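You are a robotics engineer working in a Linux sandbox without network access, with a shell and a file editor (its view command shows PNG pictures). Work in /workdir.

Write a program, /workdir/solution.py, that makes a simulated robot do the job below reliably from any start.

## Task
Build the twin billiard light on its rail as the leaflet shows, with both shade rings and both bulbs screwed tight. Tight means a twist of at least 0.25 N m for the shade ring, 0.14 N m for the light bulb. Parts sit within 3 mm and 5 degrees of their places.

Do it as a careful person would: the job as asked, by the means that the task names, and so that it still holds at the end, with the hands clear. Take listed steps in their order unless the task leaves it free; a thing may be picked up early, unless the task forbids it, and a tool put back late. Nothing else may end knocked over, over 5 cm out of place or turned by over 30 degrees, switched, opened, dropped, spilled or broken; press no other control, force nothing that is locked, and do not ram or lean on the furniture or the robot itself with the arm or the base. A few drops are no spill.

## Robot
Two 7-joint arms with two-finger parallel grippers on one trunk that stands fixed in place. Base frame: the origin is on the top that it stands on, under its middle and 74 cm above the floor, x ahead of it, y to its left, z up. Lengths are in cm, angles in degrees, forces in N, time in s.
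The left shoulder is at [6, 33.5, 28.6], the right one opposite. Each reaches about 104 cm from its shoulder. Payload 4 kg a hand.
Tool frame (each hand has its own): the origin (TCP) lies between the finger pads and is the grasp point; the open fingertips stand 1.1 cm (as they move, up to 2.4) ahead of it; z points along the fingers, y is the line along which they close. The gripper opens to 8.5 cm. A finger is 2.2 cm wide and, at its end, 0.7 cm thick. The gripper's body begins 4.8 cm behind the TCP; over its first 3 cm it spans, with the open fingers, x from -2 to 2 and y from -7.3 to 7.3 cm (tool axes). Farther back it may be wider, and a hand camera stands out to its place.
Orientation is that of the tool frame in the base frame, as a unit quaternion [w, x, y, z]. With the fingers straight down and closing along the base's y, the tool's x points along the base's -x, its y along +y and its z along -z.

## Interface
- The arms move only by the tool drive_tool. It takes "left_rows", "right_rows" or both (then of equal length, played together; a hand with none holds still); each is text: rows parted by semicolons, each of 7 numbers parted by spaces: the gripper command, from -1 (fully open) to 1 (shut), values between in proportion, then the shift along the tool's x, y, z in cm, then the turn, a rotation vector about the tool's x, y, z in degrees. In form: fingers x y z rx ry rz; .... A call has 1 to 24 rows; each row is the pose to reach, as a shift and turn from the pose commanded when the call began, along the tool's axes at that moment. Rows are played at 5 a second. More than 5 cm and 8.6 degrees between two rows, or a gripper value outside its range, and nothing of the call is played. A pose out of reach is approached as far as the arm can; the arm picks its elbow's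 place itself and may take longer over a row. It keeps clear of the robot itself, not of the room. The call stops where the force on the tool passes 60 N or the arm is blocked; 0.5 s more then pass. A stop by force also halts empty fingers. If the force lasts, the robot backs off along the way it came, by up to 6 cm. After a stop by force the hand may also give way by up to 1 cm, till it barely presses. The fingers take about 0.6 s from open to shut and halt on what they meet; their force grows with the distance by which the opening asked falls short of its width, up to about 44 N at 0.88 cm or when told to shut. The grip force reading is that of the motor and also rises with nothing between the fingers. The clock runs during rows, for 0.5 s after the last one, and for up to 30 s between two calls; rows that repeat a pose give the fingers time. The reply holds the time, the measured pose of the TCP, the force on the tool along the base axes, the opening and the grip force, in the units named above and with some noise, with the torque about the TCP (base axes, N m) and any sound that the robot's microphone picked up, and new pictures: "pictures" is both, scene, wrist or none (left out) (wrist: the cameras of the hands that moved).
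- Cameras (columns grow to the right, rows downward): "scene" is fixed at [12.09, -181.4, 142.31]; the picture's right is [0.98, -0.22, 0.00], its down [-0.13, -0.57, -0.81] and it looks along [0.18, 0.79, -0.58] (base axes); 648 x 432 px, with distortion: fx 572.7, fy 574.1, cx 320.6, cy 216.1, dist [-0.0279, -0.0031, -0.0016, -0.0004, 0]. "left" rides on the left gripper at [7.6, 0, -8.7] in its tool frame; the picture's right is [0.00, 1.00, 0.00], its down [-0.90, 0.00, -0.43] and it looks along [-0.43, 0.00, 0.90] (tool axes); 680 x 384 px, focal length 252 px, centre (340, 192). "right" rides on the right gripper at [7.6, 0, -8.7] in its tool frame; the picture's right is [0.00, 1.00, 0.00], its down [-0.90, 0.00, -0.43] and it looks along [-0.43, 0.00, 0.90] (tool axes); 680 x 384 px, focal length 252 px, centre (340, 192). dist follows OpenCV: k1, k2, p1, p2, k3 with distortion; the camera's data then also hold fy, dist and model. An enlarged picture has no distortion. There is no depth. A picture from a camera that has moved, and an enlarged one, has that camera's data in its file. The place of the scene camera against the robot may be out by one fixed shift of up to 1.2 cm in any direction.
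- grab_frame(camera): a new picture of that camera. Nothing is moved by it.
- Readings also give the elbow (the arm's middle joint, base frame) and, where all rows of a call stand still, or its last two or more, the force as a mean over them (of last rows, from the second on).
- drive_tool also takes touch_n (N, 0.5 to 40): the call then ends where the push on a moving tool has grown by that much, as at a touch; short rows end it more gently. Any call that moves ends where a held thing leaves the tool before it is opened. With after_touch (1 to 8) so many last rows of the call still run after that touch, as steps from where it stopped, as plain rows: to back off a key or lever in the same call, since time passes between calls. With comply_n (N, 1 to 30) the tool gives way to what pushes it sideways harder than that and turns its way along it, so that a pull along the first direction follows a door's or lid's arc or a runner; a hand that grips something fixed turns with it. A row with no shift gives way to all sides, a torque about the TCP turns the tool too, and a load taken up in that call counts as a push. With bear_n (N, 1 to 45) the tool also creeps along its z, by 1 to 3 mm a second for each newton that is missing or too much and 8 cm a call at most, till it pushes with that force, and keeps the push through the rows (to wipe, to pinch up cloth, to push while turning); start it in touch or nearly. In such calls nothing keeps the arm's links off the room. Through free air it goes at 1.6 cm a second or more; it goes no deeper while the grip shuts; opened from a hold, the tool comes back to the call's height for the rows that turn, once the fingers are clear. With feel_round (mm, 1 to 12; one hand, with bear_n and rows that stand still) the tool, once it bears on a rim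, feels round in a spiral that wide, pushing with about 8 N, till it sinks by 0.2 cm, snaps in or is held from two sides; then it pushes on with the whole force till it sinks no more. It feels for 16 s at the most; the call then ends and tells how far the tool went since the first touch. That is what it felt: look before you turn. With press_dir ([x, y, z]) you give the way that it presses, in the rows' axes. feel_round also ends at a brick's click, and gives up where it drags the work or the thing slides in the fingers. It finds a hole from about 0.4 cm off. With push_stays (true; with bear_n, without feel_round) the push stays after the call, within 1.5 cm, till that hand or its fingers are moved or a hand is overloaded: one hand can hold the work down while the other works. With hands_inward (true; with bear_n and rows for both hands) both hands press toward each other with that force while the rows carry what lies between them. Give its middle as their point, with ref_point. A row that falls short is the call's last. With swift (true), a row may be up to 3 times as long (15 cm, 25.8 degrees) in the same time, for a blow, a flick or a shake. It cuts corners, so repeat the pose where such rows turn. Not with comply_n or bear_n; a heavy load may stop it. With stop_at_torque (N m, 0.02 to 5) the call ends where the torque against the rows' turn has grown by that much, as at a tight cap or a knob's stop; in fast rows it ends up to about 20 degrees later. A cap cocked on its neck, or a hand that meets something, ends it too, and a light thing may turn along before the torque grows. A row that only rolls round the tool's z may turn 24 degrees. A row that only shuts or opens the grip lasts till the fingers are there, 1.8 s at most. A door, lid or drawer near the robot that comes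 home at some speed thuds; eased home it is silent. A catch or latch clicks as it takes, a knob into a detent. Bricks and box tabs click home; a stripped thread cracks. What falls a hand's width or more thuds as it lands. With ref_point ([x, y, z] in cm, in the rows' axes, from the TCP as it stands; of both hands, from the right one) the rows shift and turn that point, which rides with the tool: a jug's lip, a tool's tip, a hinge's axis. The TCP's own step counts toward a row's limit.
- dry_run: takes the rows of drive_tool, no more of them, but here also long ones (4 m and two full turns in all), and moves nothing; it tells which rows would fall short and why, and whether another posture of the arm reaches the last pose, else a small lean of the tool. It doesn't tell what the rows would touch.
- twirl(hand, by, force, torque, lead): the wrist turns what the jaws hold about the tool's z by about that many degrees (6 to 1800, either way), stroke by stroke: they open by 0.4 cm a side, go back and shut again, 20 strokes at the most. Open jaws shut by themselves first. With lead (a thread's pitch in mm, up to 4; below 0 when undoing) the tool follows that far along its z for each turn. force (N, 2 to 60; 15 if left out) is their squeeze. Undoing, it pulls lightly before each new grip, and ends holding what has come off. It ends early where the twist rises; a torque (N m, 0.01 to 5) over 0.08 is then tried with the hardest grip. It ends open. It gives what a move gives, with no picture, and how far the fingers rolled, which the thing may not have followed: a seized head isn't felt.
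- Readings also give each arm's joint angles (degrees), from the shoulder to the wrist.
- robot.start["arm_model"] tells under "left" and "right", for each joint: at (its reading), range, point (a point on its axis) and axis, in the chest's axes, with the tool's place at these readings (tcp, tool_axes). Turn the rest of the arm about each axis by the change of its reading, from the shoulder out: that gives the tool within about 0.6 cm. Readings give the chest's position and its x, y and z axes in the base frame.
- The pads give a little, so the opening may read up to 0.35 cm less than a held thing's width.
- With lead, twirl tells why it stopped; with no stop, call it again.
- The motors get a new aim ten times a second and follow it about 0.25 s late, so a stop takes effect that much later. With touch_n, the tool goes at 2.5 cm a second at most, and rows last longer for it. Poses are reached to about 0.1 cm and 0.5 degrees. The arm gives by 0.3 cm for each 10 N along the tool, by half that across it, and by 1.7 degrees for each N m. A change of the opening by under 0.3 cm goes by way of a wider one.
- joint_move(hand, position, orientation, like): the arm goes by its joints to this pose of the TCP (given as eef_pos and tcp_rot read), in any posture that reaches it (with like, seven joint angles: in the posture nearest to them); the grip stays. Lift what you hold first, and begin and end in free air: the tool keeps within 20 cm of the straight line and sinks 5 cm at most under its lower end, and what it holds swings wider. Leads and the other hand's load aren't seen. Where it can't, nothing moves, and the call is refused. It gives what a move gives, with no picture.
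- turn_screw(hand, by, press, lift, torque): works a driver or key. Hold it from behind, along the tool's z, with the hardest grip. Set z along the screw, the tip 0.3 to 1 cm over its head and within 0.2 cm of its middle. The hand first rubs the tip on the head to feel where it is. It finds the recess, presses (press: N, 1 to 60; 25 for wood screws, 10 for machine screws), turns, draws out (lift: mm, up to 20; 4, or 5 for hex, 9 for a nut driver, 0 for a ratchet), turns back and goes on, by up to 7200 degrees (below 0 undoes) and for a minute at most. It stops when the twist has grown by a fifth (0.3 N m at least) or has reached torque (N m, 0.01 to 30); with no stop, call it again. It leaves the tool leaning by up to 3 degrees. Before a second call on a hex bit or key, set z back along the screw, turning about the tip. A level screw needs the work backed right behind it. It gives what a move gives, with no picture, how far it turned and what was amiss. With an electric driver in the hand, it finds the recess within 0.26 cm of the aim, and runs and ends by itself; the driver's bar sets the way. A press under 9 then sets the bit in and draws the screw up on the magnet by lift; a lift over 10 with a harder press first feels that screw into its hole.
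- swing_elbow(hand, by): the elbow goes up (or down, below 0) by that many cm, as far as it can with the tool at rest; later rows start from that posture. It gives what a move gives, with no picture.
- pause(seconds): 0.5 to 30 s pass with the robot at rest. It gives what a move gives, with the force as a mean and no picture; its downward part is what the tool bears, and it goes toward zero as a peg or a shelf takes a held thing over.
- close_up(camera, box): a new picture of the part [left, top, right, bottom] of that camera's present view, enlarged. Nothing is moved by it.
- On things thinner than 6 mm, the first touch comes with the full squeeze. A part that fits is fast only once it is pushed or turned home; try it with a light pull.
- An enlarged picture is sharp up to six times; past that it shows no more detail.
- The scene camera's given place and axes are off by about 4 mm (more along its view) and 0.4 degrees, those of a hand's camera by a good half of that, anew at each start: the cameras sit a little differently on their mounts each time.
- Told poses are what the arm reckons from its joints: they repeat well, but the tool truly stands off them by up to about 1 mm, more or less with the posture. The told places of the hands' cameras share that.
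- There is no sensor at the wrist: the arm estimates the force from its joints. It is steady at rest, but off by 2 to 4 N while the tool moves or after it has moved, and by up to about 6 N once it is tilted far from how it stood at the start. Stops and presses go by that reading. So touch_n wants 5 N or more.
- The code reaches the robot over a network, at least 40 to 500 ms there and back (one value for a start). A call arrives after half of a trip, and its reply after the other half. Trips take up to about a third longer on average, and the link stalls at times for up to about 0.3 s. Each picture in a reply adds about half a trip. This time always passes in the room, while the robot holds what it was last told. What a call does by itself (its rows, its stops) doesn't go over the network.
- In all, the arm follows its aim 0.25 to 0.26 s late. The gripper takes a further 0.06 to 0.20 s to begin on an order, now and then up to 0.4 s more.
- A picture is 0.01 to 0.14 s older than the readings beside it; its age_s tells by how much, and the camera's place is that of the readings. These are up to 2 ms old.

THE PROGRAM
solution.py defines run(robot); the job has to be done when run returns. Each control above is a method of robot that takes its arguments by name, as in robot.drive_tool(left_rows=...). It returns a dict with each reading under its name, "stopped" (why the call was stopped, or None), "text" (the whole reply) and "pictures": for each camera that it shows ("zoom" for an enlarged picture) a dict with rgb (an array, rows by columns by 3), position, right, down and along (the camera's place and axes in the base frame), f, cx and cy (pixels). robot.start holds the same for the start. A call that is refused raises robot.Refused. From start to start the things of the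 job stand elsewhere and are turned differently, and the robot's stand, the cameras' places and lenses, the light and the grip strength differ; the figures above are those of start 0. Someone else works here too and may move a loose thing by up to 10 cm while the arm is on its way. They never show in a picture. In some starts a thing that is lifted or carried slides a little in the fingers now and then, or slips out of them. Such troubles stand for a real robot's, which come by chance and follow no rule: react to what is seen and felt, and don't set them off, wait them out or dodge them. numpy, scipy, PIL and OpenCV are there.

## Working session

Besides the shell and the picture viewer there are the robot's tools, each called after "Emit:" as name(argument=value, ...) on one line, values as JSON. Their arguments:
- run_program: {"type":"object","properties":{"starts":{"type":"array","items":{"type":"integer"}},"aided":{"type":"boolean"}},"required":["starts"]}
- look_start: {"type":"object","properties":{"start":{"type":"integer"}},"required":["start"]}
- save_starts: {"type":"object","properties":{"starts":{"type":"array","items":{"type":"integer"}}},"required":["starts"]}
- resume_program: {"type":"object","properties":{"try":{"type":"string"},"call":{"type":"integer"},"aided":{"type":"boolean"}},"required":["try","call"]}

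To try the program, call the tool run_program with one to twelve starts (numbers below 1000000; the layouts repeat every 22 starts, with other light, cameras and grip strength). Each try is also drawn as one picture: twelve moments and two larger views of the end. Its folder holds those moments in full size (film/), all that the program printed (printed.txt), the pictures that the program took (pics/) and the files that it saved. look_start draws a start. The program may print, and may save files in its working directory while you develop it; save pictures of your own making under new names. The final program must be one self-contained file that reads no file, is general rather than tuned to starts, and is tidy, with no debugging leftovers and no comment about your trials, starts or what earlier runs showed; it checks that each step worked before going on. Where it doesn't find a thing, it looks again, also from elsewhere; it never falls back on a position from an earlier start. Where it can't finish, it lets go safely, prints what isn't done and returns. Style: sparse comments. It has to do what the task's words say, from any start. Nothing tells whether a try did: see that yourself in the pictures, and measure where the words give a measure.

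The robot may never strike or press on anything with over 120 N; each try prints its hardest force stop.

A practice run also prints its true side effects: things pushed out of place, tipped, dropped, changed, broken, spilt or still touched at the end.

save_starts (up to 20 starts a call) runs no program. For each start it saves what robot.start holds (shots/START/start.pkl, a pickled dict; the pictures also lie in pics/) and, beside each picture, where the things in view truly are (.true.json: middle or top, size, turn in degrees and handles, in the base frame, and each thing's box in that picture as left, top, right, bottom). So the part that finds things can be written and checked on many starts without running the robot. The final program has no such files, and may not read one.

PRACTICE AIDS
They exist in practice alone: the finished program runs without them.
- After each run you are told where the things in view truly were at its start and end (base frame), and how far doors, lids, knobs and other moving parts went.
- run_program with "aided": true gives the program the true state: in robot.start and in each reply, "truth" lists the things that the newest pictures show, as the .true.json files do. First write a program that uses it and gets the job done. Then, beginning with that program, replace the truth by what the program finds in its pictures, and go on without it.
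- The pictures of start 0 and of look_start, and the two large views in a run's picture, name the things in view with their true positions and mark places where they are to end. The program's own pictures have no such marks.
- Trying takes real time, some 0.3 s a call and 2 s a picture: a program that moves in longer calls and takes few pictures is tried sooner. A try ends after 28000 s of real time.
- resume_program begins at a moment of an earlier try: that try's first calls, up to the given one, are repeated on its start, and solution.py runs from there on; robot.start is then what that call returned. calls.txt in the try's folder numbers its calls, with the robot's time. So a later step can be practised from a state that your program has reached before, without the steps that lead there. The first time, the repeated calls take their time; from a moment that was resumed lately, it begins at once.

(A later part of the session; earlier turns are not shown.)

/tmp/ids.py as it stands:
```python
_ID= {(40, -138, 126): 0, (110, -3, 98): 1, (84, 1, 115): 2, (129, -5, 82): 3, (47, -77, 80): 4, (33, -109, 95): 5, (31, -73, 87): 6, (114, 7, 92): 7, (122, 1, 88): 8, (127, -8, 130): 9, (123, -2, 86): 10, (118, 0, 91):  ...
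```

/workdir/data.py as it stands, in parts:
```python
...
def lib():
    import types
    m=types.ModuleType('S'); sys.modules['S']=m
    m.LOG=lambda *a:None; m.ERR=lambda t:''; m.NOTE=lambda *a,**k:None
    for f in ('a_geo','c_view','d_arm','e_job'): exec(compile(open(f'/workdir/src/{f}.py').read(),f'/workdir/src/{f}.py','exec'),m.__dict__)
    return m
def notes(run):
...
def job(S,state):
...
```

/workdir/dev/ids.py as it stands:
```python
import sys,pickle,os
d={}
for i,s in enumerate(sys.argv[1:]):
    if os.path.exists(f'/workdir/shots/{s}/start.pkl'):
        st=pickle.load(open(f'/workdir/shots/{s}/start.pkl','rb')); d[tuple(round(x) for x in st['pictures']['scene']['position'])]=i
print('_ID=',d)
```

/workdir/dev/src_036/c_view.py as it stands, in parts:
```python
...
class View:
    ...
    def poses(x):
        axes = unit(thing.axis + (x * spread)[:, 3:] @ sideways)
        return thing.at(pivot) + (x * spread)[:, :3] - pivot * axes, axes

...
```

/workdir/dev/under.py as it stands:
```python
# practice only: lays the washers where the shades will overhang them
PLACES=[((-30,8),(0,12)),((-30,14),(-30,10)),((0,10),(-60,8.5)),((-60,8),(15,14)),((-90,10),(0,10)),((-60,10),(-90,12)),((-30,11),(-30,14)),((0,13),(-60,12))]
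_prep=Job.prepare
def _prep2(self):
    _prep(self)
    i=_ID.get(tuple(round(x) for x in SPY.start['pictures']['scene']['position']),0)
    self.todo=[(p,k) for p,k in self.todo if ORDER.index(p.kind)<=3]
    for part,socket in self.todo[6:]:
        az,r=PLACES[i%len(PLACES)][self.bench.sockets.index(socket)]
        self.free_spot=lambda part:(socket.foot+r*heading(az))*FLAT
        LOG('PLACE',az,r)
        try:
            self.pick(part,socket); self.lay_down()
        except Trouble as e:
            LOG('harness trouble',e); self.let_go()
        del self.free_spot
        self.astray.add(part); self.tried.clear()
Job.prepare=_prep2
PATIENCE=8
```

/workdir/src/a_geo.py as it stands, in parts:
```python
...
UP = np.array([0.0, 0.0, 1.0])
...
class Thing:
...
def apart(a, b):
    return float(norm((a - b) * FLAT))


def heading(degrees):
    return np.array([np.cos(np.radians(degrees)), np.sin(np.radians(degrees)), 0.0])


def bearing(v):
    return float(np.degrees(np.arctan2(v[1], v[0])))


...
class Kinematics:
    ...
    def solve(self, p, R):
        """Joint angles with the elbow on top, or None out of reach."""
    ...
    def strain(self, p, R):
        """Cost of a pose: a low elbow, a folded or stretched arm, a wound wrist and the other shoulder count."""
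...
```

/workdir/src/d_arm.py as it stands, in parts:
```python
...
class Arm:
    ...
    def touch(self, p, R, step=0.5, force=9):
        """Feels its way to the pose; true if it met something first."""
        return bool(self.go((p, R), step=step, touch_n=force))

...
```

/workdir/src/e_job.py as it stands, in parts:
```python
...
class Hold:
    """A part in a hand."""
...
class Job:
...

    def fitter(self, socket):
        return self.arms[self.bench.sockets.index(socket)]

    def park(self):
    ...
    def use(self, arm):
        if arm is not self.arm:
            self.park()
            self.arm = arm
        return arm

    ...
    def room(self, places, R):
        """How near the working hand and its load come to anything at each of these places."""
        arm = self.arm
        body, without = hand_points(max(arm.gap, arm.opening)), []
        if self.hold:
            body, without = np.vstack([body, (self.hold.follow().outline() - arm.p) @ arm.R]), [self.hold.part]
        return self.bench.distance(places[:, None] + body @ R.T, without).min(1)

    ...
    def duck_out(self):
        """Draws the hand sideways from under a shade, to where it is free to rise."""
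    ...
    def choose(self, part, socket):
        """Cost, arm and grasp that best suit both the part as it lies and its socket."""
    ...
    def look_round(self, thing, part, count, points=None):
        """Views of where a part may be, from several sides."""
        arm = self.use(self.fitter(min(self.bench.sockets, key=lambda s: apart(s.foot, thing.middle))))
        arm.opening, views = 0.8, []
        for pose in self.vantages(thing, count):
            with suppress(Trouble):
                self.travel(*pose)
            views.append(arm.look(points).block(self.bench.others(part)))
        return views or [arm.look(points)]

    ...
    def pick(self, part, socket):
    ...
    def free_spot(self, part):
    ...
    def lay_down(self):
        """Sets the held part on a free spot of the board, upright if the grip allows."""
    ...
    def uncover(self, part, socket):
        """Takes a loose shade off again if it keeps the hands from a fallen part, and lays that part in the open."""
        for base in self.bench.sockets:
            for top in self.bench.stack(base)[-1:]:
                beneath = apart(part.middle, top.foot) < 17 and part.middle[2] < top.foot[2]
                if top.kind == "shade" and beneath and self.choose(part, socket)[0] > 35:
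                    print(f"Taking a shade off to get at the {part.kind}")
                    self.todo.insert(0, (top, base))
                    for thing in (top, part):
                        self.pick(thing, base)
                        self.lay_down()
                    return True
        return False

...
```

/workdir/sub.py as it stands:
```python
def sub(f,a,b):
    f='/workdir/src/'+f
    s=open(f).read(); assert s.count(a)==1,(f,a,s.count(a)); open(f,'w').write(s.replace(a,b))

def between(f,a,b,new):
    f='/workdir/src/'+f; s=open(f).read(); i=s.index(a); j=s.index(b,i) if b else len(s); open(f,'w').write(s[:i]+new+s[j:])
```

```bash
cd /workdir; for s in 40 42 44; do echo == $s; W=170 ./lg 037_start$s 'fell short' 9 1 | grep -v 'confirm'; done; echo == 43; W=150 ./ev 037_start43 '^(survey|socket|confirm|held|calibrated|search|closer|inspect|put)' | tail -42 | head -24
```

```text
== 40
 462 t787 l [55.63 21.95 13.65] q [-11 41 -3 93 -42 60 35] F [1 0 2] g 2.99 0.0 
 464 t788 l [55.62 22.06 13.85] q [-11 41 -3 93 -42 60 35] F [0 0 2] g 2.99 0.0 
 465 t790 l [55.52 21.99 13.74] q [-11 41 -3 93 -42 60 35] F [1 -1 1] g 2.99 0.1 
 466 t790 l [55.61 21.98 13.75] q [-11 41 -3 93 -42 59 35] F [1 0 2] g 2.99 0.0 
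 467 t792 l [55.63 22.03 13.8 ] q [-11 41 -3 93 -42 59 35] F [0 0 2] g 0.44 24.3 ('shade', (55.6, 13.1, 12.0), 0)
 468 t793 l [55.65 22.08 16.75] q [-10 38 -2 92 -40 63 32] F [-1 -2 -1] g 0.44 24.2 ('shade', (55.7, 13.1, 14.8), 1) IN [0.02 6.02 6.94]
 469 t797 l [57.41 23.01 25.7 ] q [-8 60 -32 33 0 117 42] F [-1 -1 -3] g 0.44 24.4 ('shade', (49.9, 18.2, 23.8), 1) IN [0.01 5.98 6.88]
TROUBLE the left arm stopped: it fell short
 470 t800 l [55.64 22.07 16.79] q [-26 42 -28 91 -23 56 17] F [1 -1 -2] g 0.44 24.1 ('shade', (55.6, 13.1, 14.9), 1) IN [-0.03 6.02 6.92]
== 42
 446 t758 l [55.47 21.95 13.74] q [-19 42 -16 93 -33 55 28] F [-1 0 -1] g 3.0 0.0 
 448 t760 l [55.38 21.96 13.85] q [-18 42 -15 93 -33 56 27] F [-1 0 -3] g 3.0 0.0 
 449 t761 l [55.48 21.97 13.73] q [-19 42 -16 93 -33 55 28] F [-2 0 -1] g 3.0 0.0 
 450 t762 l [55.46 21.89 13.86] q [-18 42 -15 93 -33 55 28] F [-1 0 -2] g 3.0 0.0 
 451 t764 l [55.46 21.9 13.85] q [-18 42 -15 93 -33 55 28] F [-2 1 -3] g 0.44 28.3 
 452 t765 l [55.46 21.97 16.85] q [-18 40 -15 91 -32 60 25] F [0 0 -4] g 0.44 28.3 ('shade', (55.6, 13.1, 15.0), 1) IN [0.14 5.93 6.85]
 453 t769 l [57.25 22.85 25.77] q [-7 60 -30 33 -1 117 42] F [0 0 -2] g 0.44 27.9 ('shade', (49.8, 18.0, 23.8), 1) IN [0.12 5.96 6.88]
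TROUBLE the left arm stopped: it fell short
 454 t772 l [55.4 21.94 16.86] q [-26 42 -28 91 -22 56 17] F [0 0 -2] g 0.44 27.7 ('shade', (55.4, 13.1, 15.0), 1) IN [0.07 5.94 6.8 ]
== 44
 482 t944 l [69.28 13.81 4.06] q [2 77 -14 28 -14 88 116] F [2 2 -1] g 6.89 0.1 
 483 t946 l [69.3 13.81 3.71] q [2 77 -14 28 -14 88 116] F [1 3 1] g 6.93 0.3 STOP row 10 (left hand): the force on the tool changed by as much as was asked; the commande
 484 t948 l [69.3 13.81 3.91] q [2 77 -14 28 -14 88 116] F [1 2 -1] g 6.89 0.0 
 485 t950 l [69.27 13.85 4.01] q [2 77 -14 29 -14 88 116] F [2 2 1] g 5.71 43.8 ('washer', (69.1, 13.7, 1.9), 0)
 486 t951 l [69.26 13.84 6.82] q [2 75 -14 27 -14 91 114] F [-1 2 -1] g 5.71 43.7 ('washer', (69.1, 13.7, 4.7), 0) IN [-0.89 0.07 1.93]
held washer [-0.05 0.04 0.06] 0.9 0.2 slid [-0.05 0.03 0.04] 0.89 0.1 -0.012 ERR [0.03 -0.01 0.06] tilt 0/0
 488 t954 l [71.42 13.97 7.44] q [4 83 -14 7 -14 102 112] F [1 2 -1] g 5.71 43.8 ('washer', (71.3, 13.8, 5.3), 0) IN [-0.89 0.04 1.96]
 489 t956 l [71.3 13.96 10.88] q [4 82 -11 2 -18 107 110] F [1 4 1] g 5.71 43.2 ('washer', (71.2, 13.8, 8.7), 0) IN [-0.92 0.03 1.98]
TROUBLE the left arm stopped: it fell short
 490 t957 l [71.12 13.88 12.62] q [4 81 -10 2 -19 108 109] F [1 3 -1] g 5.71 43.3 ('washer', (71.0, 13.7, 10.5), 0) IN [-0.87 0.03 1.95]
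== 43
choose washer left 44.8 [69.18 16.84 4.04] yaw -105 z [-0.13 -0.48 -0.87] 5.8 False [1. 68. 0. 48. -30. 74. 115.]
TROUBLE the fingers don't get round the washer
choose washer left 44.2 [69.12 16.76 4.01] yaw -105 z [-0.13 -0.48 -0.87] 5.8 False [1. 68. 0. 48. -30. 74. 115.]
choose shade left 0.5 [55.37 22.14 13.74] yaw 0 z [0. -0.61 -0.79] 0.27 False [-9. 41. 0. 94. -44. 61. 37.]
TROUBLE the left arm stopped: it fell short
FIT 480 shade 1
choose washer left 25.9 [69.12 16.77 4.01] yaw -105 z [-0.13 -0.48 -0.87] 5.8 False [1. 68. 0. 48. -30. 74. 115.]
FIT 508 washer 1
choose washer left 25.9 [69.12 16.77 4.01] yaw -105 z [-0.13 -0.48 -0.87] 5.8 False [1. 68. 0. 48. -30. 74. 115.]
choose washer left 29.8 [69.13 16.81 4.03] yaw 75 z [-0.13 -0.48 -0.87] 5.8 False [1. 68. 0. 48. -30. 74. -65.]
choose washer left 36.8 [69.16 16.84 4.05] yaw -105 z [-0.13 -0.48 -0.87] 5.8 False [1. 68. 0. 48. -30. 74. 115.]
choose washer left 39.6 [69.12 16.79 4.03] yaw 75 z [-0.13 -0.48 -0.87] 5.8 False [1. 68. 0. 49. -30. 74. -65.]
choose washer left 46.5 [69.18 16.86 4.05] yaw -105 z [-0.13 -0.48 -0.87] 5.8 False [1. 68. 0. 48. -30. 74. 115.]
TROUBLE the fingers don't get round the washer
choose washer left 45.3 [69.13 16.76 4.01] yaw -105 z [-0.13 -0.48 -0.87] 5.8 False [1. 68. 0. 48. -30. 74. 115.]
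choose shade left 0.5 [55.31 22.05 13.73] yaw 0 z [0. -0.61 -0.79] 0.27 False [-9. 41. 0. 94. -44. 61. 37.]
TROUBLE the left arm stopped: it fell short
FIT 586 shade 1
choose washer left 26.0 [69.13 16.75 4.01] yaw -105 z [-0.13 -0.48 -0.87] 5.8 False [1. 68. 0. 48. -30. 74. 115.]
FIT 614 washer 1
choose washer left 26.0 [69.13 16.75 4.01] yaw -105 z [-0.13 -0.48 -0.87] 5.8 False [1. 68. 0. 48. -30. 74. 115.]
choose washer left 30.5 [69.12 16.79 4.05] yaw 75 z [-0.13 -0.48 -0.87] 5.8 False [1. 68. 0. 49. -30. 74. -65.]
choose washer left 37.1 [69.16 16.84 4.05] yaw -105 z [-0.13 -0.48 -0.87] 5.8 False [1. 68. 0. 48. -30. 74. 115.]
choose washer left 40.9 [69.11 16.79 4.04] yaw 75 z [-0.13 -0.48 -0.87] 5.8 False [1. 68. 0. 49. -30. 74. -65.]
```

```bash
cd /workdir && grep -n "eaflet" runs/037_start44/log.txt | sed 's/  */ /g' | cut -c1-200; grep 'choose washer' runs/037_start4[4567]/log.txt | cut -c6-16,31-130 | sed 's/  */ /g' | awk 'NR>0' | grep -v ' 0\.[0-9] \[' | head -40; echo; W=190 ./lg 037_start46 'has come off' 22 0 | grep -v 'confirm\|held'
```

```text
1: 1 grab_ ('collar', (49.1, -17.3, 3.6), 0) ('gasket', (42.8, -23.7, 4.4), 0) ('shade', (21.6, -20.2, 4.7), 0) ('washer', (36.4, -30.1, 4.3), 0) ('collar', (68.2, 1.8, 3.6), 0) ('gasket', (74.6, 8.1,
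519: 496 t971 drive l [68.33 25.26 21.42] q [ -7 45 1 64 -32 71 95] F [1 4 0] g 0.88 0.0 ('eaflet', (27.5, 29.5, 13.3), 0)
037_start44e washer left 4.0 [80.31 14.73 5.91] yaw -15 z [ 0.33 -0.09 -0.94] 5.8 False [14. 63. 0. 52. -1. 4
037_start44e washer right 31.1 [ 38.33 -14.99 3.92] yaw -45 z [-0.5 0.5 -0.71] 5.8 True [ 3. 53. 0. 10
037_start44e washer right 31.1 [ 38.33 -14.99 3.92] yaw -45 z [-0.5 0.5 -0.71] 5.8 True [ 3. 53. 0. 10
037_start44e washer right 38.1 [ 38.32 -14.96 3.92] yaw -45 z [-0.5 0.5 -0.71] 5.8 True [ 3. 53. 0. 10
037_start44e washer right 8.4 [ 37.87 -14.51 3.73] yaw -30 z [ 0. 0. -1.] 5.8 False [ 30. 34. 0. 121. -0
037_start44e washer right 6.9 [ 48.97 -17.19 3.73] yaw -15 z [ 0. 0. -1.] 5.8 False [ 20. 41. 0. 104. -0
037_start44e washer left 31.8 [69.32 13.84 4.01] yaw -120 z [-0.25 -0.43 -0.87] 5.8 False [ 5. 76. 0. 29.
037_start44e washer left 31.8 [69.32 13.84 4.01] yaw -120 z [-0.25 -0.43 -0.87] 5.8 False [ 5. 76. 0. 29.
037_start44e washer left 18.2 [71.72 13.2 3.73] yaw -30 z [ 0. 0. -1.] 5.8 False [17. 67. 0. 41. 0. 71. 13
037_start44e washer left 18.2 [71.72 13.2 3.73] yaw -30 z [ 0. 0. -1.] 5.8 False [17. 67. 0. 41. 0. 71. 13
037_start45e washer left 4.0 [80.26 14.42 5.91] yaw -15 z [ 0.33 -0.09 -0.94] 5.8 False [14. 63. 0. 52. -1. 4
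037_start45e washer right 21.8 [ 42.96 -13.54 4. ] yaw -60 z [-0.29 0.5 -0.82] 5.8 False [ 5. 48. 0. 1
037_start45e washer right 21.8 [ 42.96 -13.54 4. ] yaw -60 z [-0.29 0.5 -0.82] 5.8 False [ 5. 48. 0. 1
037_start45e washer right 34.1 [ 42.92 -13.55 3.97] yaw -60 z [-0.32 0.56 -0.77] 5.8 True [ 3. 50. 0. 10
037_start45e washer right 34.1 [ 42.92 -13.55 3.97] yaw -60 z [-0.32 0.56 -0.77] 5.8 True [ 3. 50. 0. 10
037_start45e washer right 12.7 [ 48.9 -17.16 3.73] yaw -15 z [ 0. 0. -1.] 5.8 False [ 20. 41. 0. 104. 
037_start45e washer NONE
037_start45e washer left 3.3 [55.45 1.13 3.73] yaw -30 z [ 0. 0. -1.] 5.8 False [33. 53. 0. 74. 0. 53. -3.
037_start45e washer right 16.8 [53. -2.16 4.01] yaw -45 z [-0.3 0.3 -0.91] 5.8 False [ 21. 57. 0. 71.
037_start45e washer left 8.8 [57.82 14.51 11.93] yaw 31 z [-0.07 -0.04 -1. ] 5.8 False [ 17. 45. 0. 76. -
037_start46e washer left 3.9 [80.16 14.49 5.91] yaw -15 z [ 0.33 -0.09 -0.94] 5.8 False [14. 62. 0. 52. -1. 4
037_start46e washer right 34.0 [ 47.43 -10.08 4.01] yaw -30 z [-0.43 0.25 -0.87] 5.8 False [ 15. 55. 0. 
037_start46e washer right 34.0 [ 47.43 -10.08 4.01] yaw -30 z [-0.43 0.25 -0.87] 5.8 False [ 15. 55. 0. 
037_start46e washer right 20.9 [ 47.46 -10.32 4.01] yaw -30 z [-0.43 0.25 -0.87] 5.8 False [ 15. 55. 0. 
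037_start46e washer right 20.9 [ 47.46 -10.32 4.01] yaw -30 z [-0.43 0.25 -0.87] 5.8 False [ 15. 55. 0. 
037_start46e washer right 86.6 [49.85 -6.91 4.01] yaw -15 z [-0.41 0.11 -0.91] 5.8 False [ 22. 58. 0. 69.
037_start46e washer right 6.3 [49.79 -6.89 3.73] yaw 0 z [ 0. 0. -1.] 5.8 False [ 31. 45. 0. 93. -0. 42
037_start46e washer right 8.1 [ 48.79 -17.17 3.73] yaw -90 z [ 0. 0. -1.] 5.8 False [ 20. 41. 0. 104.
037_start46e washer NONE
037_start46e washer NONE
037_start46e washer NONE
037_start46e washer left 5.1 [57.41 6.08 3.73] yaw -45 z [ 0. 0. -1.] 5.8 False [28. 53. 0. 76. 0. 52. 17.
037_start46e washer left 11.4 [67.97 2.21 3.73] yaw 0 z [ 0. 0. -1.] 5.8 False [ 26. 69. 0. 39. -0. 73
037_start47e washer left 4.2 [80.51 14.3 5.91] yaw -15 z [ 0.33 -0.09 -0.94] 5.8 False [14. 63. 0. 51. -1. 4
037_start47e washer right 11.4 [50.82 -4.81 4.01] yaw -30 z [-0.37 0.21 -0.91] 5.8 False [ 21. 57. 0. 71.
037_start47e washer right 11.4 [50.82 -4.81 4.01] yaw -30 z [-0.37 0.21 -0.91] 5.8 False [ 21. 57. 0. 71.
037_start47e washer right 20.7 [51.6 -3.34 4.01] yaw -30 z [-0.37 0.21 -0.91] 5.8 False [ 22. 59. 0. 67.
037_start47e washer right 20.7 [51.6 -3.34 4.01] yaw -30 z [-0.37 0.21 -0.91] 5.8 False [ 22. 59. 0. 67.
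037_start47e washer right 20.7 [51.6 -3.34 4.01] yaw -30 z [-0.37 0.21 -0.91] 5.8 False [ 22. 59. 0. 67.
037_start47e washer right 86.6 [51.9 -3.03 4. ] yaw -45 z [-0.41 0.41 -0.82] 5.8 False [ 16. 61. 0. 69.

choose washer right 34.0 [47.43 -10.08 4.01] yaw -30 z [-0.43 0.25 -0.87] 5.8 False [15. 55. 0. 80. -22. 69. -33.]
FIT 337 washer 0
choose washer right 34.0 [47.43 -10.08 4.01] yaw -30 z [-0.43 0.25 -0.87] 5.8 False [15. 55. 0. 80. -22. 69. -33.]
 338 t683 r [48.68 -10.85 12.92] q [18 48 7 74 -25 82 -33] F [-1 2 0] g 6.96 0.1 
 340 t688 r [48.77 -10.86 6.63] q [18 54 7 76 -26 75 -30] F [-1 1 1] g 6.96 0.0 
 342 t691 r [47.47 -10.08 3.97] q [20 55 8 80 -28 71 -28] F [0 1 0] g 6.96 0.0 
 344 t693 r [47.51 -10.12 4.06] q [20 55 8 80 -28 71 -29] F [0 1 0] g 6.96 0.0 
 345 t694 r [47.47 -10.12 3.96] q [19 55 8 80 -28 71 -28] F [0 1 1] g 6.96 0.0 
 346 t696 r [47.45 -10.13 4.07] q [19 55 8 80 -28 71 -28] F [-1 2 0] g 6.96 0.0 
 347 t698 r [47.46 -10.09 3.64] q [19 55 8 80 -28 71 -28] F [0 1 1] g 7.01 0.4 STOP row 9 (right hand): the force on the tool changed by as much as was asked; the commanded pose now lies on 
 348 t700 r [47.5 -10.08 3.86] q [20 55 8 79 -28 71 -28] F [0 3 0] g 6.96 0.0 
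 349 t702 r [47.49 -10.13 3.95] q [20 55 8 79 -28 71 -28] F [-1 1 4] g 5.71 30.6 
 350 t704 r [47.51 -10.06 6.85] q [20 52 8 79 -27 74 -30] F [0 2 1] g 5.71 30.3 ('washer', (47.3, -9.9, 4.8), 0) IN [0.79 -0.04 1.91]
 351 close ('washer', (47.3, -10.0, 4.7), 0)
 352 t710 r [34.9 -7.5 15.87] q [38 41 -6 83 4 86 0] F [3 -2 10] g 5.71 30.5 ('collar', (37.9, -4.6, 6.6), 0) ('gasket', (37.9, -4.6, 8.8), 0) ('shade', (30.3, 0.0, 7.9), 54) IN [0.89 0.04 1
socket [0. 0.02 -0. ] 0.87
 354 grab_ ('shade', (30.3, 0.0, 7.9), 53)
shade check 0.45
TROUBLE a shade has come off
```

```bash
cd /workdir && W=170 ./lg 037_start43 'washer left 2[56]' 0 12 | grep -v confirm; cat > dev/v19.py <<'E'
import sys; sys.path.insert(0,'/workdir')
from data import *
S=lib(); UP=S.UP
N=notes('037_start40'); a=[n for n in N if n['n']<=467][-1]
j=job(S,a['state']); arm=j.arm; part=j.todo[0][0]; print(part)
c,_,g=j.choose(part,j.todo[0][1]); print(c,g.p,S.bearing(g.R[:,0]))
arm.p=g.p; arm.R=g.R; arm.q=arm.kin.solve(g.p,g.R); arm.gap=0.44; arm.opening=0
j.hold=S.Hold(arm,part,g); arm.p=arm.p+3*UP
def mv(*poses,**k):
    for p,R in poses[::2]+poses[-1:]:
        print(p, round(S.bearing(R[:,0])), 'room',j.room(p[None],R).round(2), arm.kin.solve(p,R), round(arm.kin.strain(p,R),1))
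    sys.exit()
arm.move=mv
j.lay_down()
E
python dev/v19.py
```

```text
choose washer left 25.9 [69.12 16.77 4.01] yaw -105 z [-0.13 -0.48 -0.87] 5.8 False [1. 68. 0. 48. -30. 74. 115.]
FIT 508 washer 1
choose washer left 25.9 [69.12 16.77 4.01] yaw -105 z [-0.13 -0.48 -0.87] 5.8 False [1. 68. 0. 48. -30. 74. 115.]
 509 t998 l [69.46 18.21 13.11] q [-9 65 -30 43 -3 81 100] F [1 -2 1] g 6.91 0.0 
 510 t1000 swing l [69.45 18.19 13.07] q [-5 63 -16 43 -16 82 105] F [-1 -1 1] g 6.91 0.2 
 512 t1004 l [69.5 18.23 6.6 ] q [-5 67 -16 46 -15 75 108] F [2 -2 2] g 6.91 0.1 
 514 t1006 l [69.36 17.3 4.57] q [-5 68 -16 47 -15 72 108] F [3 1 1] g 6.91 0.0 STOP row 3 (left hand): the force on the tool changed by as much as was asked; the command
 516 t1008 l [69.42 18.11 6.77] q [-6 67 -16 47 -15 75 108] F [1 -2 3] g 6.91 0.0 
choose washer left 29.8 [69.13 16.81 4.03] yaw 75 z [-0.13 -0.48 -0.87] 5.8 False [1. 68. 0. 48. -30. 74. -65.]
 517 t1012 l [71.47 18.09 6.77] q [-5 71 -16 38 -15 79 106] F [1 0 3] g 6.91 0.2 
Thing(kind='shade', foot=array([55.6 , 13.  ,  8.95]), axis=array([-0.,  0.,  1.]))
0.47825316758155434 [55.6  22.02 13.66] 0.00017291134334674991
[55.6  22.02 17.01] 0 room [1.59] [ -9.26  38.29   0.    91.6  -42.09  64.4   32.98] 0.2
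[54.19 21.97 21.82] -12 room [5.23] [ -8.34  37.17   0.    83.08 -36.06  77.5   33.92] 0.2
[51.68 21.89 26.64] -24 room [6.91] [ -6.8   35.55   0.    76.34 -31.85  89.6   36.97] 0.2
[48.3  21.97 31.46] -36 room [4.76] [ -4.82  33.2    0.    71.3  -28.34 100.68  41.41] 0.3
[44.37 22.36 36.28] -47 room [4.03] [ -2.51  30.25   0.    67.41 -24.97 110.99  46.94] 3.7
[40.29 23.17 36.3 ] -59 room [2.56] [  0.03  27.66   0.    71.64 -19.88 113.    56.8 ] 5.1
[36.46 24.44 36.33] -71 room [2.59] [  2.74  24.68   0.    76.34 -14.29 113.99  66.74] 5.9
[33.25 26.09 36.35] -83 room [2.61] [  5.55  21.73   0.    80.82  -8.4  114.24  76.59] 6.1
[31.01 27.99 36.38] -95 room [2.64] [  8.4   19.16   0.    84.55  -2.4  113.89  86.27] 5.9
[29.94 29.92 36.41] -107 room [2.66] [ 11.28  17.24   0.    87.24   3.59 113.02  95.76] 5.3
[30.16 31.67 36.43] -119 room [2.69] [ 14.11  16.12   0.    88.73   9.43 111.64 105.1 ] 4.5
[31.66 33.   36.43] -130 room [2.69] [ 16.84  15.88   0.    89.06  15.02 109.68 114.29] 3.7
[34.29 33.75 36.42] -142 room [2.68] [ 19.43  16.44   0.    88.28  20.24 107.15 123.34] 3.1
[37.82 33.83 36.42] -154 room [2.67] [ 21.82  17.62   0.    86.63  25.05 104.03 132.33] 3.0
[41.95 33.24 36.41] -166 room [2.66] [ 23.9   19.17   0.    84.39  29.29 100.28 141.27] 3.7
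[46.34 32.09 36.4 ] -178 room [2.66] [ 25.58  20.76   0.    82.07  32.87  95.77 150.23] 5.0
[50.66 30.58 36.39] 170 room [2.65] [ 26.74  22.02   0.    80.18  35.67  90.39 159.22] 6.7
[54.62 28.96 36.09] 158 room [3.42] [ 27.23  22.7    0.    79.72  37.62  83.57 168.01] 8.5
[57.97 27.52 30.53] 147 room [4.12] [ 26.88  24.61   0.    87.33  40.47  68.84 171.18] 9.2
[60.56 26.49 24.72] 135 room [6.08] [ 25.51  26.99   0.    95.29  45.65  53.27 172.99] 9.7
[62.29 25.96 18.91] 123 room [6.63] [ 22.95  30.07   0.   103.13  55.67  37.56 171.4 ] 9.3
[63.19 25.91 13.11] 111 room [4.35] [ 19.11  34.39   0.   110.23  78.54  23.57 158.79] 6.6
[63.38 26.   10.05] 105 room [3.08] [ 16.74  37.39   0.   113.23 100.93  19.05 142.31] 4.1
[63.38 26.   10.05] 105 room [3.08] [ 16.74  37.39   0.   113.23 100.93  19.05 142.31] 4.1
```

```bash
cd /workdir; python - <<'E'
from sub import *
sub('e_job.py','''    def fitter(self, socket):
        return self.arms[self.bench.sockets.index(socket)]
''','''    def fitter(self, thing):
        """The arm that serves the socket nearest to a thing."""
        return self.arms[np.argmin([apart(socket.foot, thing.middle) for socket in self.bench.sockets])]
''')
sub('e_job.py','''self.use(self.fitter(min(self.bench.sockets, key=lambda s: apart(s.foot, thing.middle))))''','''self.use(self.fitter(thing))''')
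sub('e_job.py','''self.choose(part, socket)[0] > 35:''','''self.choose(part, socket)[0] > 18:''')
sub('e_job.py','''                        self.pick(thing, base)
''','''                        self.pick(thing, Thing("holder", self.free_spot(thing)))
''')
E
sed -i 's/j.choose(part,j.todo\[0\]\[1\])/j.choose(part,S.Thing("holder",j.free_spot(part)))/' dev/v19.py; python dev/v19.py
cat > dev/v20.py <<'E'
import sys; sys.path.insert(0,'/workdir')
from data import *
S=lib(); UP=S.UP
N=notes('037_start46'); a=[n for n in N if n['n']<=351][-1]
j=job(S,a['state']); arm=j.arm; part=j.todo[0][0]; print(part)
arm.p=a['p']; arm.R=a['R']; arm.gap=a['gap']; arm.opening=0
j.hold=S.Hold(arm,part,None)
print(j.room(arm.p[None],arm.R))
for length in range(0,15,2):
    row=[]
    for yaw in range(0,360,30):
        out=arm.p+length*S.heading(yaw)
        way = np.vstack([np.linspace(arm.p, out, length + 1), out + np.outer(range(14), UP)])
        row.append(j.room(way,arm.R).min())
    print(length,np.round(row,2))
E
python dev/v20.py
```

```text
Thing(kind='shade', foot=array([55.6 , 13.  ,  8.95]), axis=array([-0.,  0.,  1.]))
0.45791820604848565 [46.73 11.46 13.69] -80.00007404223535
[46.73 11.46 16.96] -80 room [1.5] [ 47.97  21.92   0.   124.21  71.6   32.84 -30.2 ] 0.2
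[50.55 14.36 17.98] -77 room [2.53] [ 41.01  22.08   0.   120.7   68.4   32.05 -22.9 ] 0.2
[54.37 17.27 17.98] -73 room [2.59] [ 34.68  24.1    0.   116.94  66.96  31.04 -18.42] 0.1
[58.19 20.17 15.1 ] -70 room [3.76] [ 29.04  29.9    0.   113.97  72.5   28.78 -22.68] 0.2
[62.   23.08 12.23] -67 room [3.16] [ 24.06  35.85   0.   109.62  76.2   27.47 -25.32] 0.2
[63.91 24.53 10.05] -65 room [3.06] [ 21.81  39.72   0.   107.17  79.23  26.87 -28.17] 0.2
[63.91 24.53 10.05] -65 room [3.06] [ 21.81  39.72   0.   107.17  79.23  26.87 -28.17] 0.2
Thing(kind='washer', foot=array([47.32, -9.95,  4.62]), axis=array([-0.,  0.,  1.]))
[1.56]
0 [-0.82 -0.82 -0.82 -0.82 -0.82 -0.82 -0.82 -0.82 -0.82 -0.82 -0.82 -0.82]
2 [-0.25 -0.89 -0.9  -0.89 -0.9  -0.89 -0.89 -0.9  -0.89 -0.85 -0.33 -0.06]
4 [-0.67  0.41 -0.88 -0.9  -0.9  -0.9  -0.89 -0.88 -0.89  0.33 -0.54 -0.04]
6 [-1.87 -0.13 -0.58 -0.9  -0.89 -0.9  -0.89 -0.9  -0.66  0.33 -1.5  -1.25]
8 [-1.   -0.11  0.14 -0.87 -0.9  -1.86 -0.89 -0.87  0.    0.33 -1.5  -1.74]
10 [-1.11 -1.27 -0.88 -0.89 -1.51 -0.9  -1.57 -0.9   0.33  0.33 -1.5  -1.66]
12 [-1.48 -1.62 -0.87 -0.89 -1.51 -1.07 -1.57 -0.9   0.33  0.32 -1.5  -1.25]
14 [-1.29 -1.72 -0.87 -0.9  -1.51 -1.85 -1.57 -0.88  0.32  0.32 -1.5  -1.25]
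```

```bash
cd /workdir && python - <<'E'
from sub import *
between('e_job.py','''    def duck_out(self):''','''    def hover_over''','''    def duck_out(self):
        """Draws the hand sideways from under a shade, to where it is most free to rise."""
        arm, rise = self.arm, np.outer(range(14), UP)
        room = self.room(arm.p + rise, arm.R)
        enough, best = min(room[0] - 0.3, 0.7), (room.min() + 0.3, None)
        for length, yaw in product(range(2, 15, 2), range(0, 360, 30)):
            if best[0] > enough:
                break
            out = arm.p + length * heading(yaw)
            free = self.room(np.vstack([np.linspace(arm.p, out, length + 1), out + rise]), arm.R).min()
            if free > best[0] + 0.05 and arm.kin.strain(out, arm.R) < 30:
                best = (free, out)
        if best[1] is not None:
            arm.touch(best[1], arm.R, step=1.0)

''')
E
python build.py /tmp/ids.py dev/under.py
```

```text
(no output)
```

```bash
cd /workdir && python - <<'E'
from sub import *
between('e_job.py','''        enough, best = min(room[0]''','''    def hover_over''','''        enough, best, chosen = min(room[0] - 0.3, 0.7), room.min(), None
        for length, yaw in product(range(2, 15, 2), range(0, 360, 30)):
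            if best > enough:
                break
            out = arm.p + length * heading(yaw)
            free = self.room(np.vstack([np.linspace(arm.p, out, length + 1), out + rise]), arm.R).min()
            if free > min(best + 0.3, enough) and arm.kin.strain(out, arm.R) < 30:
                best, chosen = free, out
        if chosen is not None:
            arm.touch(chosen, arm.R, step=1.0)

''')
E
python build.py /tmp/ids.py dev/under.py; sed -n '/def duck_out/,/def hover/p' src/e_job.py
```

```text
    def duck_out(self):
        """Draws the hand sideways from under a shade, to where it is most free to rise."""
        arm, rise = self.arm, np.outer(range(14), UP)
        room = self.room(arm.p + rise, arm.R)
        enough, best, chosen = min(room[0] - 0.3, 0.7), room.min(), None
        for length, yaw in product(range(2, 15, 2), range(0, 360, 30)):
            if best > enough:
                break
            out = arm.p + length * heading(yaw)
            free = self.room(np.vstack([np.linspace(arm.p, out, length + 1), out + rise]), arm.R).min()
            if free > min(best + 0.3, enough) and arm.kin.strain(out, arm.R) < 30:
                best, chosen = free, out
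        if chosen is not None:
            arm.touch(chosen, arm.R, step=1.0)

    def hover_over(self, socket, top):
```

Emit:
run_program(starts=[40,42,43,44,45,46], aided=true)

```text
start 40: the program ran to its end; ended at 915 s after 550 calls; force stops 0; side effects: none; picture: runs/038_start40/film.png
truly, at the start (base frame, cm): ribbed lamp collar middle [49.1, -17.3, 3.6], turned 135.0 degrees; shade gasket middle [42.8, -23.7, 4.4], turned 135.0 degrees; lamp shade middle [21.6, -20.2, 4.7], turned 135.0 degrees; brass washer middle [36.4, -30.1, 4.3], turned 135.0 degrees; ribbed lamp collar middle [68.2, 1.8, 3.6], turned 135.0 degrees; shade gasket middle [74.6, 8.1, 4.4], turned 135.0 degrees; lamp shade middle [71.1, 29.3, 4.7], turned 135.0 degrees; brass washer middle [81.0, 14.5, 4.3], turned 135.0 degrees; shade ring middle [30.1, -36.4, 2.4], turned 135.0 degrees; light bulb middle [55.9, -10.6, 6.0], turned 135.0 degrees; shade ring middle [87.3, 20.9, 2.4], turned 135.0 degrees; light bulb middle [61.5, -5.0, 6.0], turned 135.0 degrees; billiard light leaflet middle [24.8, 19.5, 13.3], turned 46.0 degrees; light rail middle [46.7, 4.2, 6.2], turned 45.0 degrees; lamp work board middle [50.6, 0.4, 2.3], turned 45.0 degrees
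truly, at the end (base frame, cm): ribbed lamp collar middle [37.8, -4.5, 6.6], turned 149.0 degrees; lamp shade middle [37.8, -4.5, 12.0], turned 132.0 degrees; brass washer middle [37.8, -4.5, 9.4], turned -116.0 degrees; ribbed lamp collar middle [55.5, 13.0, 6.6], turned 120.0 degrees; shade gasket middle [55.5, 13.1, 8.8], turned 134.0 degrees; lamp shade middle [55.6, 13.2, 12.0], turned 89.0 degrees; brass washer middle [55.6, 13.1, 9.4], turned 117.0 degrees; shade ring middle [30.1, -36.4, 2.4], turned 135.0 degrees; light bulb middle [55.9, -10.6, 6.0], turned 135.0 degrees; shade ring middle [87.3, 20.9, 2.4], turned 135.0 degrees; light bulb middle [61.5, -4.9, 6.0], turned 135.0 degrees; teal t-shirt middle [43.8, 67.7, 3.5], its own corners (two of the hem, then the upper outer ends) [[46.4, 73.7, 0.1], [46.1, 66.8, 0.1], [35.6, 61.0, 0.1], [39.4, 68.8, 0.1]], the middle of its top edge [41.2, 68.1, 7.7], 17% lying open; billiard light leaflet middle [24.8, 19.5, 13.3], turned 46.0 degrees
Taking a shade off to get at the washer
Taking a shade off to get at the washer
The light is built; both rings and both bulbs are tight.

start 42: the program ran to its end; ended at 925 s after 558 calls; force stops 0; side effects: none; picture: runs/038_start42/film.png
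truly, at the start (base frame, cm): ribbed lamp collar middle [49.1, -17.3, 3.6], turned 135.0 degrees; shade gasket middle [42.8, -23.7, 4.4], turned 135.0 degrees; lamp shade middle [21.6, -20.2, 4.7], turned 135.0 degrees; brass washer middle [36.4, -30.1, 4.3], turned 135.0 degrees; ribbed lamp collar middle [68.2, 1.8, 3.6], turned 135.0 degrees; shade gasket middle [74.6, 8.1, 4.4], turned 135.0 degrees; lamp shade middle [71.1, 29.3, 4.7], turned 135.0 degrees; brass washer middle [81.0, 14.5, 4.3], turned 135.0 degrees; shade ring middle [30.1, -36.4, 2.4], turned 135.0 degrees; light bulb middle [55.9, -10.6, 6.0], turned 135.0 degrees; shade ring middle [87.3, 20.9, 2.4], turned 135.0 degrees; light bulb middle [61.5, -5.0, 6.0], turned 135.0 degrees; teal t-shirt middle [43.8, 67.7, 3.5], its own corners (two of the hem, then the upper outer ends) [[46.4, 73.7, 0.1], [46.1, 66.8, 0.1], [35.6, 61.0, 0.1], [39.4, 68.8, 0.1]], the middle of its top edge [41.2, 68.1, 7.7], 17% lying open; billiard light leaflet middle [33.5, 29.1, 13.3], turned 51.0 degrees; lamp work board middle [50.6, 0.4, 2.3], turned 45.0 degrees
truly, at the end (base frame, cm): ribbed lamp collar middle [37.9, -4.5, 6.6], turned 135.0 degrees; lamp shade middle [37.8, -4.6, 12.0], turned 131.0 degrees; brass washer middle [37.8, -4.6, 9.4], turned -175.0 degrees; ribbed lamp collar middle [55.5, 13.1, 6.6], turned 135.0 degrees; lamp shade middle [55.5, 13.1, 12.0], turned 89.0 degrees; brass washer middle [55.5, 13.1, 9.4], turned 118.0 degrees; shade ring middle [30.1, -36.4, 2.4], turned 135.0 degrees; light bulb middle [55.9, -10.6, 6.0], turned 135.0 degrees; shade ring middle [87.3, 20.9, 2.4], turned 135.0 degrees; light bulb middle [61.5, -5.0, 6.0], turned 135.0 degrees; billiard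 light leaflet middle [33.5, 29.1, 13.3], turned 51.0 degrees; teal t-shirt middle [43.8, 67.7, 3.5], its own corners (two of the hem, then the upper outer ends) [[46.4, 73.7, 0.1], [46.1, 66.8, 0.1], [35.6, 61.0, 0.1], [39.4, 68.8, 0.1]], the middle of its top edge [41.2, 68.1, 7.7], 17% lying open
Taking a shade off to get at the washer
Taking a shade off to get at the washer
The light is built; both rings and both bulbs are tight.

start 43: the program ran to its end; ended at 842 s after 481 calls; force stops 0; side effects: none; picture: runs/038_start43/film.png
truly, at the start (base frame, cm): ribbed lamp collar middle [49.1, -17.3, 3.6], turned 135.0 degrees; shade gasket middle [42.8, -23.7, 4.4], turned 135.0 degrees; lamp shade middle [21.6, -20.2, 4.7], turned 135.0 degrees; brass washer middle [36.4, -30.1, 4.3], turned 135.0 degrees; ribbed lamp collar middle [68.2, 1.8, 3.6], turned 135.0 degrees; shade gasket middle [74.6, 8.1, 4.4], turned 135.0 degrees; lamp shade middle [71.1, 29.3, 4.7], turned 135.0 degrees; brass washer middle [81.0, 14.5, 4.3], turned 135.0 degrees; shade ring middle [30.1, -36.4, 2.4], turned 135.0 degrees; light bulb middle [55.9, -10.6, 6.0], turned 135.0 degrees; shade ring middle [87.3, 20.9, 2.4], turned 135.0 degrees; light bulb middle [61.5, -5.0, 6.0], turned 135.0 degrees; billiard light leaflet middle [35.2, 30.0, 13.3], turned 42.0 degrees; light rail middle [46.7, 4.2, 6.2], turned 45.0 degrees; lamp work board middle [50.6, 0.4, 2.3], turned 45.0 degrees
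truly, at the end (base frame, cm): ribbed lamp collar middle [37.8, -4.6, 6.6], turned 150.0 degrees; lamp shade middle [37.7, -4.6, 12.0], turned 132.0 degrees; brass washer middle [37.8, -4.5, 9.4], turned 179.0 degrees; ribbed lamp collar middle [55.3, 13.3, 6.6], turned 120.0 degrees; shade gasket middle [55.3, 13.4, 8.8], turned 111.0 degrees; lamp shade middle [55.2, 13.2, 12.0], turned 135.0 degrees; brass washer middle [55.2, 13.3, 9.4], turned 105.0 degrees; shade ring middle [30.1, -36.4, 2.4], turned 135.0 degrees; light bulb middle [55.9, -10.6, 6.0], turned 135.0 degrees; shade ring middle [87.3, 20.8, 2.4], turned 135.0 degrees; light bulb middle [61.5, -4.9, 6.0], turned 135.0 degrees; billiard light leaflet middle [35.2, 30.0, 13.3], turned 42.0 degrees; teal t-shirt middle [43.8, 67.7, 3.5], its own corners (two of the hem, then the upper outer ends) [[46.4, 73.7, 0.1], [46.1, 66.8, 0.1], [35.6, 61.0, 0.1], [39.4, 68.8, 0.1]], the middle of its top edge [41.2, 68.1, 7.7], 17% lying open
Taking a shade off to get at the washer
The light is built; both rings and both bulbs are tight.

start 44: the program ran to its end; ended at 1003 s after 538 calls; force stops 0; side effects: none; picture: runs/038_start44/film.png
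truly, at the start (base frame, cm): ribbed lamp collar middle [49.1, -17.3, 3.6], turned 135.0 degrees; shade gasket middle [42.8, -23.7, 4.4], turned 135.0 degrees; lamp shade middle [21.6, -20.2, 4.7], turned 135.0 degrees; brass washer middle [36.4, -30.1, 4.3], turned 135.0 degrees; ribbed lamp collar middle [68.2, 1.8, 3.6], turned 135.0 degrees; shade gasket middle [74.6, 8.1, 4.4], turned 135.0 degrees; lamp shade middle [71.1, 29.3, 4.7], turned 135.0 degrees; brass washer middle [81.0, 14.5, 4.3], turned 135.0 degrees; shade ring middle [30.1, -36.4, 2.4], turned 135.0 degrees; light bulb middle [55.9, -10.6, 6.0], turned 135.0 degrees; shade ring middle [87.3, 20.9, 2.4], turned 135.0 degrees; light bulb middle [61.5, -4.9, 6.0], turned 135.0 degrees; light rail middle [46.7, 4.2, 6.2], turned 45.0 degrees; billiard light leaflet middle [27.3, 30.0, 13.3], turned 44.0 degrees; lamp work board middle [50.6, 0.4, 2.3], turned 45.0 degrees
truly, at the end (base frame, cm): ribbed lamp collar middle [37.9, -4.6, 6.6], turned 150.0 degrees; lamp shade middle [37.9, -4.6, 12.0], turned 131.0 degrees; brass washer middle [37.8, -4.6, 9.4], turned -164.0 degrees; ribbed lamp collar middle [55.5, 13.1, 6.6], turned 120.0 degrees; shade gasket middle [55.6, 13.0, 8.8], turned 136.0 degrees; lamp shade middle [55.5, 13.0, 12.0], turned 90.0 degrees; brass washer middle [55.5, 13.0, 9.4], turned 158.0 degrees; shade ring middle [30.1, -36.4, 2.4], turned 135.0 degrees; light bulb middle [55.9, -10.6, 6.0], turned 135.0 degrees; shade ring middle [87.3, 20.8, 2.4], turned 135.0 degrees; light bulb middle [61.5, -5.0, 6.0], turned 135.0 degrees; billiard light leaflet middle [27.3, 30.0, 13.3], turned 44.0 degrees; teal t-shirt middle [43.8, 67.7, 3.5], its own corners (two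 of the hem, then the upper outer ends) [[46.4, 73.7, 0.1], [46.1, 66.8, 0.1], [35.6, 61.0, 0.1], [39.4, 68.8, 0.1]], the middle of its top edge [41.2, 68.1, 7.7], 17% lying open
Taking a shade off to get at the washer
Taking a shade off to get at the washer
The light is built; both rings and both bulbs are tight.

start 45: the program ran to its end; ended at 979 s after 584 calls; force stops 0; side effects: none; picture: runs/038_start45/film.png
truly, at the start (base frame, cm): ribbed lamp collar middle [49.1, -17.3, 3.6], turned 135.0 degrees; shade gasket middle [42.8, -23.7, 4.4], turned 135.0 degrees; lamp shade middle [21.6, -20.2, 4.7], turned 135.0 degrees; brass washer middle [36.4, -30.1, 4.3], turned 135.0 degrees; ribbed lamp collar middle [68.2, 1.8, 3.6], turned 135.0 degrees; shade gasket middle [74.6, 8.1, 4.4], turned 135.0 degrees; lamp shade middle [71.1, 29.3, 4.7], turned 135.0 degrees; brass washer middle [81.0, 14.5, 4.3], turned 135.0 degrees; shade ring middle [30.1, -36.4, 2.4], turned 135.0 degrees; light bulb middle [55.9, -10.6, 6.0], turned 135.0 degrees; shade ring middle [87.3, 20.9, 2.4], turned 135.0 degrees; light bulb middle [61.5, -5.0, 6.0], turned 135.0 degrees; light rail middle [46.7, 4.2, 6.2], turned 45.0 degrees; lamp work board middle [50.6, 0.4, 2.3], turned 45.0 degrees; billiard light leaflet middle [36.9, 33.2, 13.3], turned 41.0 degrees
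truly, at the end (base frame, cm): ribbed lamp collar middle [37.8, -4.5, 6.6], turned 150.0 degrees; lamp shade middle [37.9, -4.6, 12.0], turned 131.0 degrees; brass washer middle [37.9, -4.6, 9.4], turned -162.0 degrees; ribbed lamp collar middle [55.6, 13.0, 6.6], turned 119.0 degrees; shade gasket middle [55.5, 13.0, 8.8], turned 119.0 degrees; lamp shade middle [55.6, 13.1, 12.0], turned 89.0 degrees; brass washer middle [55.6, 13.1, 9.4], turned 132.0 degrees; shade ring middle [30.0, -36.4, 2.4], turned 135.0 degrees; light bulb middle [55.8, -10.6, 6.0], turned 135.0 degrees; shade ring middle [87.3, 20.9, 2.4], turned 135.0 degrees; light bulb middle [61.5, -4.9, 6.0], turned 135.0 degrees; billiard light leaflet middle [36.9, 33.2, 13.3], turned 41.0 degrees
Looking again: the left arm stopped: stopped in row 8 (left hand): the held thing left the tool; the commanded pose is now the measured one
Taking a shade off to get at the washer
Taking a shade off to get at the washer
The light is built; both rings and both bulbs are tight.

start 46: the program ran to its end; ended at 1016 s after 508 calls; force stops 0; side effects: none; picture: runs/038_start46/film.png
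truly, at the start (base frame, cm): ribbed lamp collar middle [49.1, -17.3, 3.6], turned 135.0 degrees; shade gasket middle [42.8, -23.7, 4.4], turned 135.0 degrees; lamp shade middle [21.6, -20.2, 4.7], turned 135.0 degrees; brass washer middle [36.4, -30.1, 4.3], turned 135.0 degrees; ribbed lamp collar middle [68.2, 1.8, 3.6], turned 135.0 degrees; shade gasket middle [74.6, 8.1, 4.4], turned 135.0 degrees; lamp shade middle [71.1, 29.3, 4.7], turned 135.0 degrees; brass washer middle [81.0, 14.5, 4.3], turned 135.0 degrees; shade ring middle [30.1, -36.4, 2.4], turned 135.0 degrees; light bulb middle [55.9, -10.6, 6.0], turned 135.0 degrees; shade ring middle [87.3, 20.9, 2.4], turned 135.0 degrees; light bulb middle [61.5, -5.0, 6.0], turned 135.0 degrees; teal t-shirt middle [43.8, 67.7, 3.5], its own corners (two of the hem, then the upper outer ends) [[46.4, 73.7, 0.1], [46.1, 66.8, 0.1], [35.6, 61.0, 0.1], [39.4, 68.8, 0.1]], the middle of its top edge [41.2, 68.1, 7.7], 17% lying open; lamp work board middle [50.6, 0.4, 2.3], turned 45.0 degrees; light rail middle [46.7, 4.2, 6.2], turned 45.0 degrees
truly, at the end (base frame, cm): ribbed lamp collar middle [37.8, -4.6, 6.6], turned 149.0 degrees; lamp shade middle [37.9, -4.6, 12.0], turned 131.0 degrees; brass washer middle [37.9, -4.6, 9.4], turned 122.0 degrees; ribbed lamp collar middle [55.5, 13.2, 6.6], turned 90.0 degrees; lamp shade middle [55.4, 13.1, 12.0], turned 137.0 degrees; brass washer middle [55.5, 13.1, 9.4], turned 37.0 degrees; shade ring middle [30.0, -36.4, 2.4], turned 135.0 degrees; light bulb middle [55.8, -10.6, 6.0], turned 135.0 degrees; light bulb middle [61.5, -4.9, 6.0], turned 135.0 degrees; teal t-shirt middle [43.8, 67.7, 3.5], its own corners (two of the hem, then the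 upper outer ends) [[46.4, 73.7, 0.1], [46.1, 66.8, 0.1], [35.6, 61.0, 0.1], [39.4, 68.8, 0.1]], the middle of its top edge [41.2, 68.1, 7.7], 17% lying open
Taking a shade off to get at the washer
The light is built; both rings and both bulbs are tight.
```

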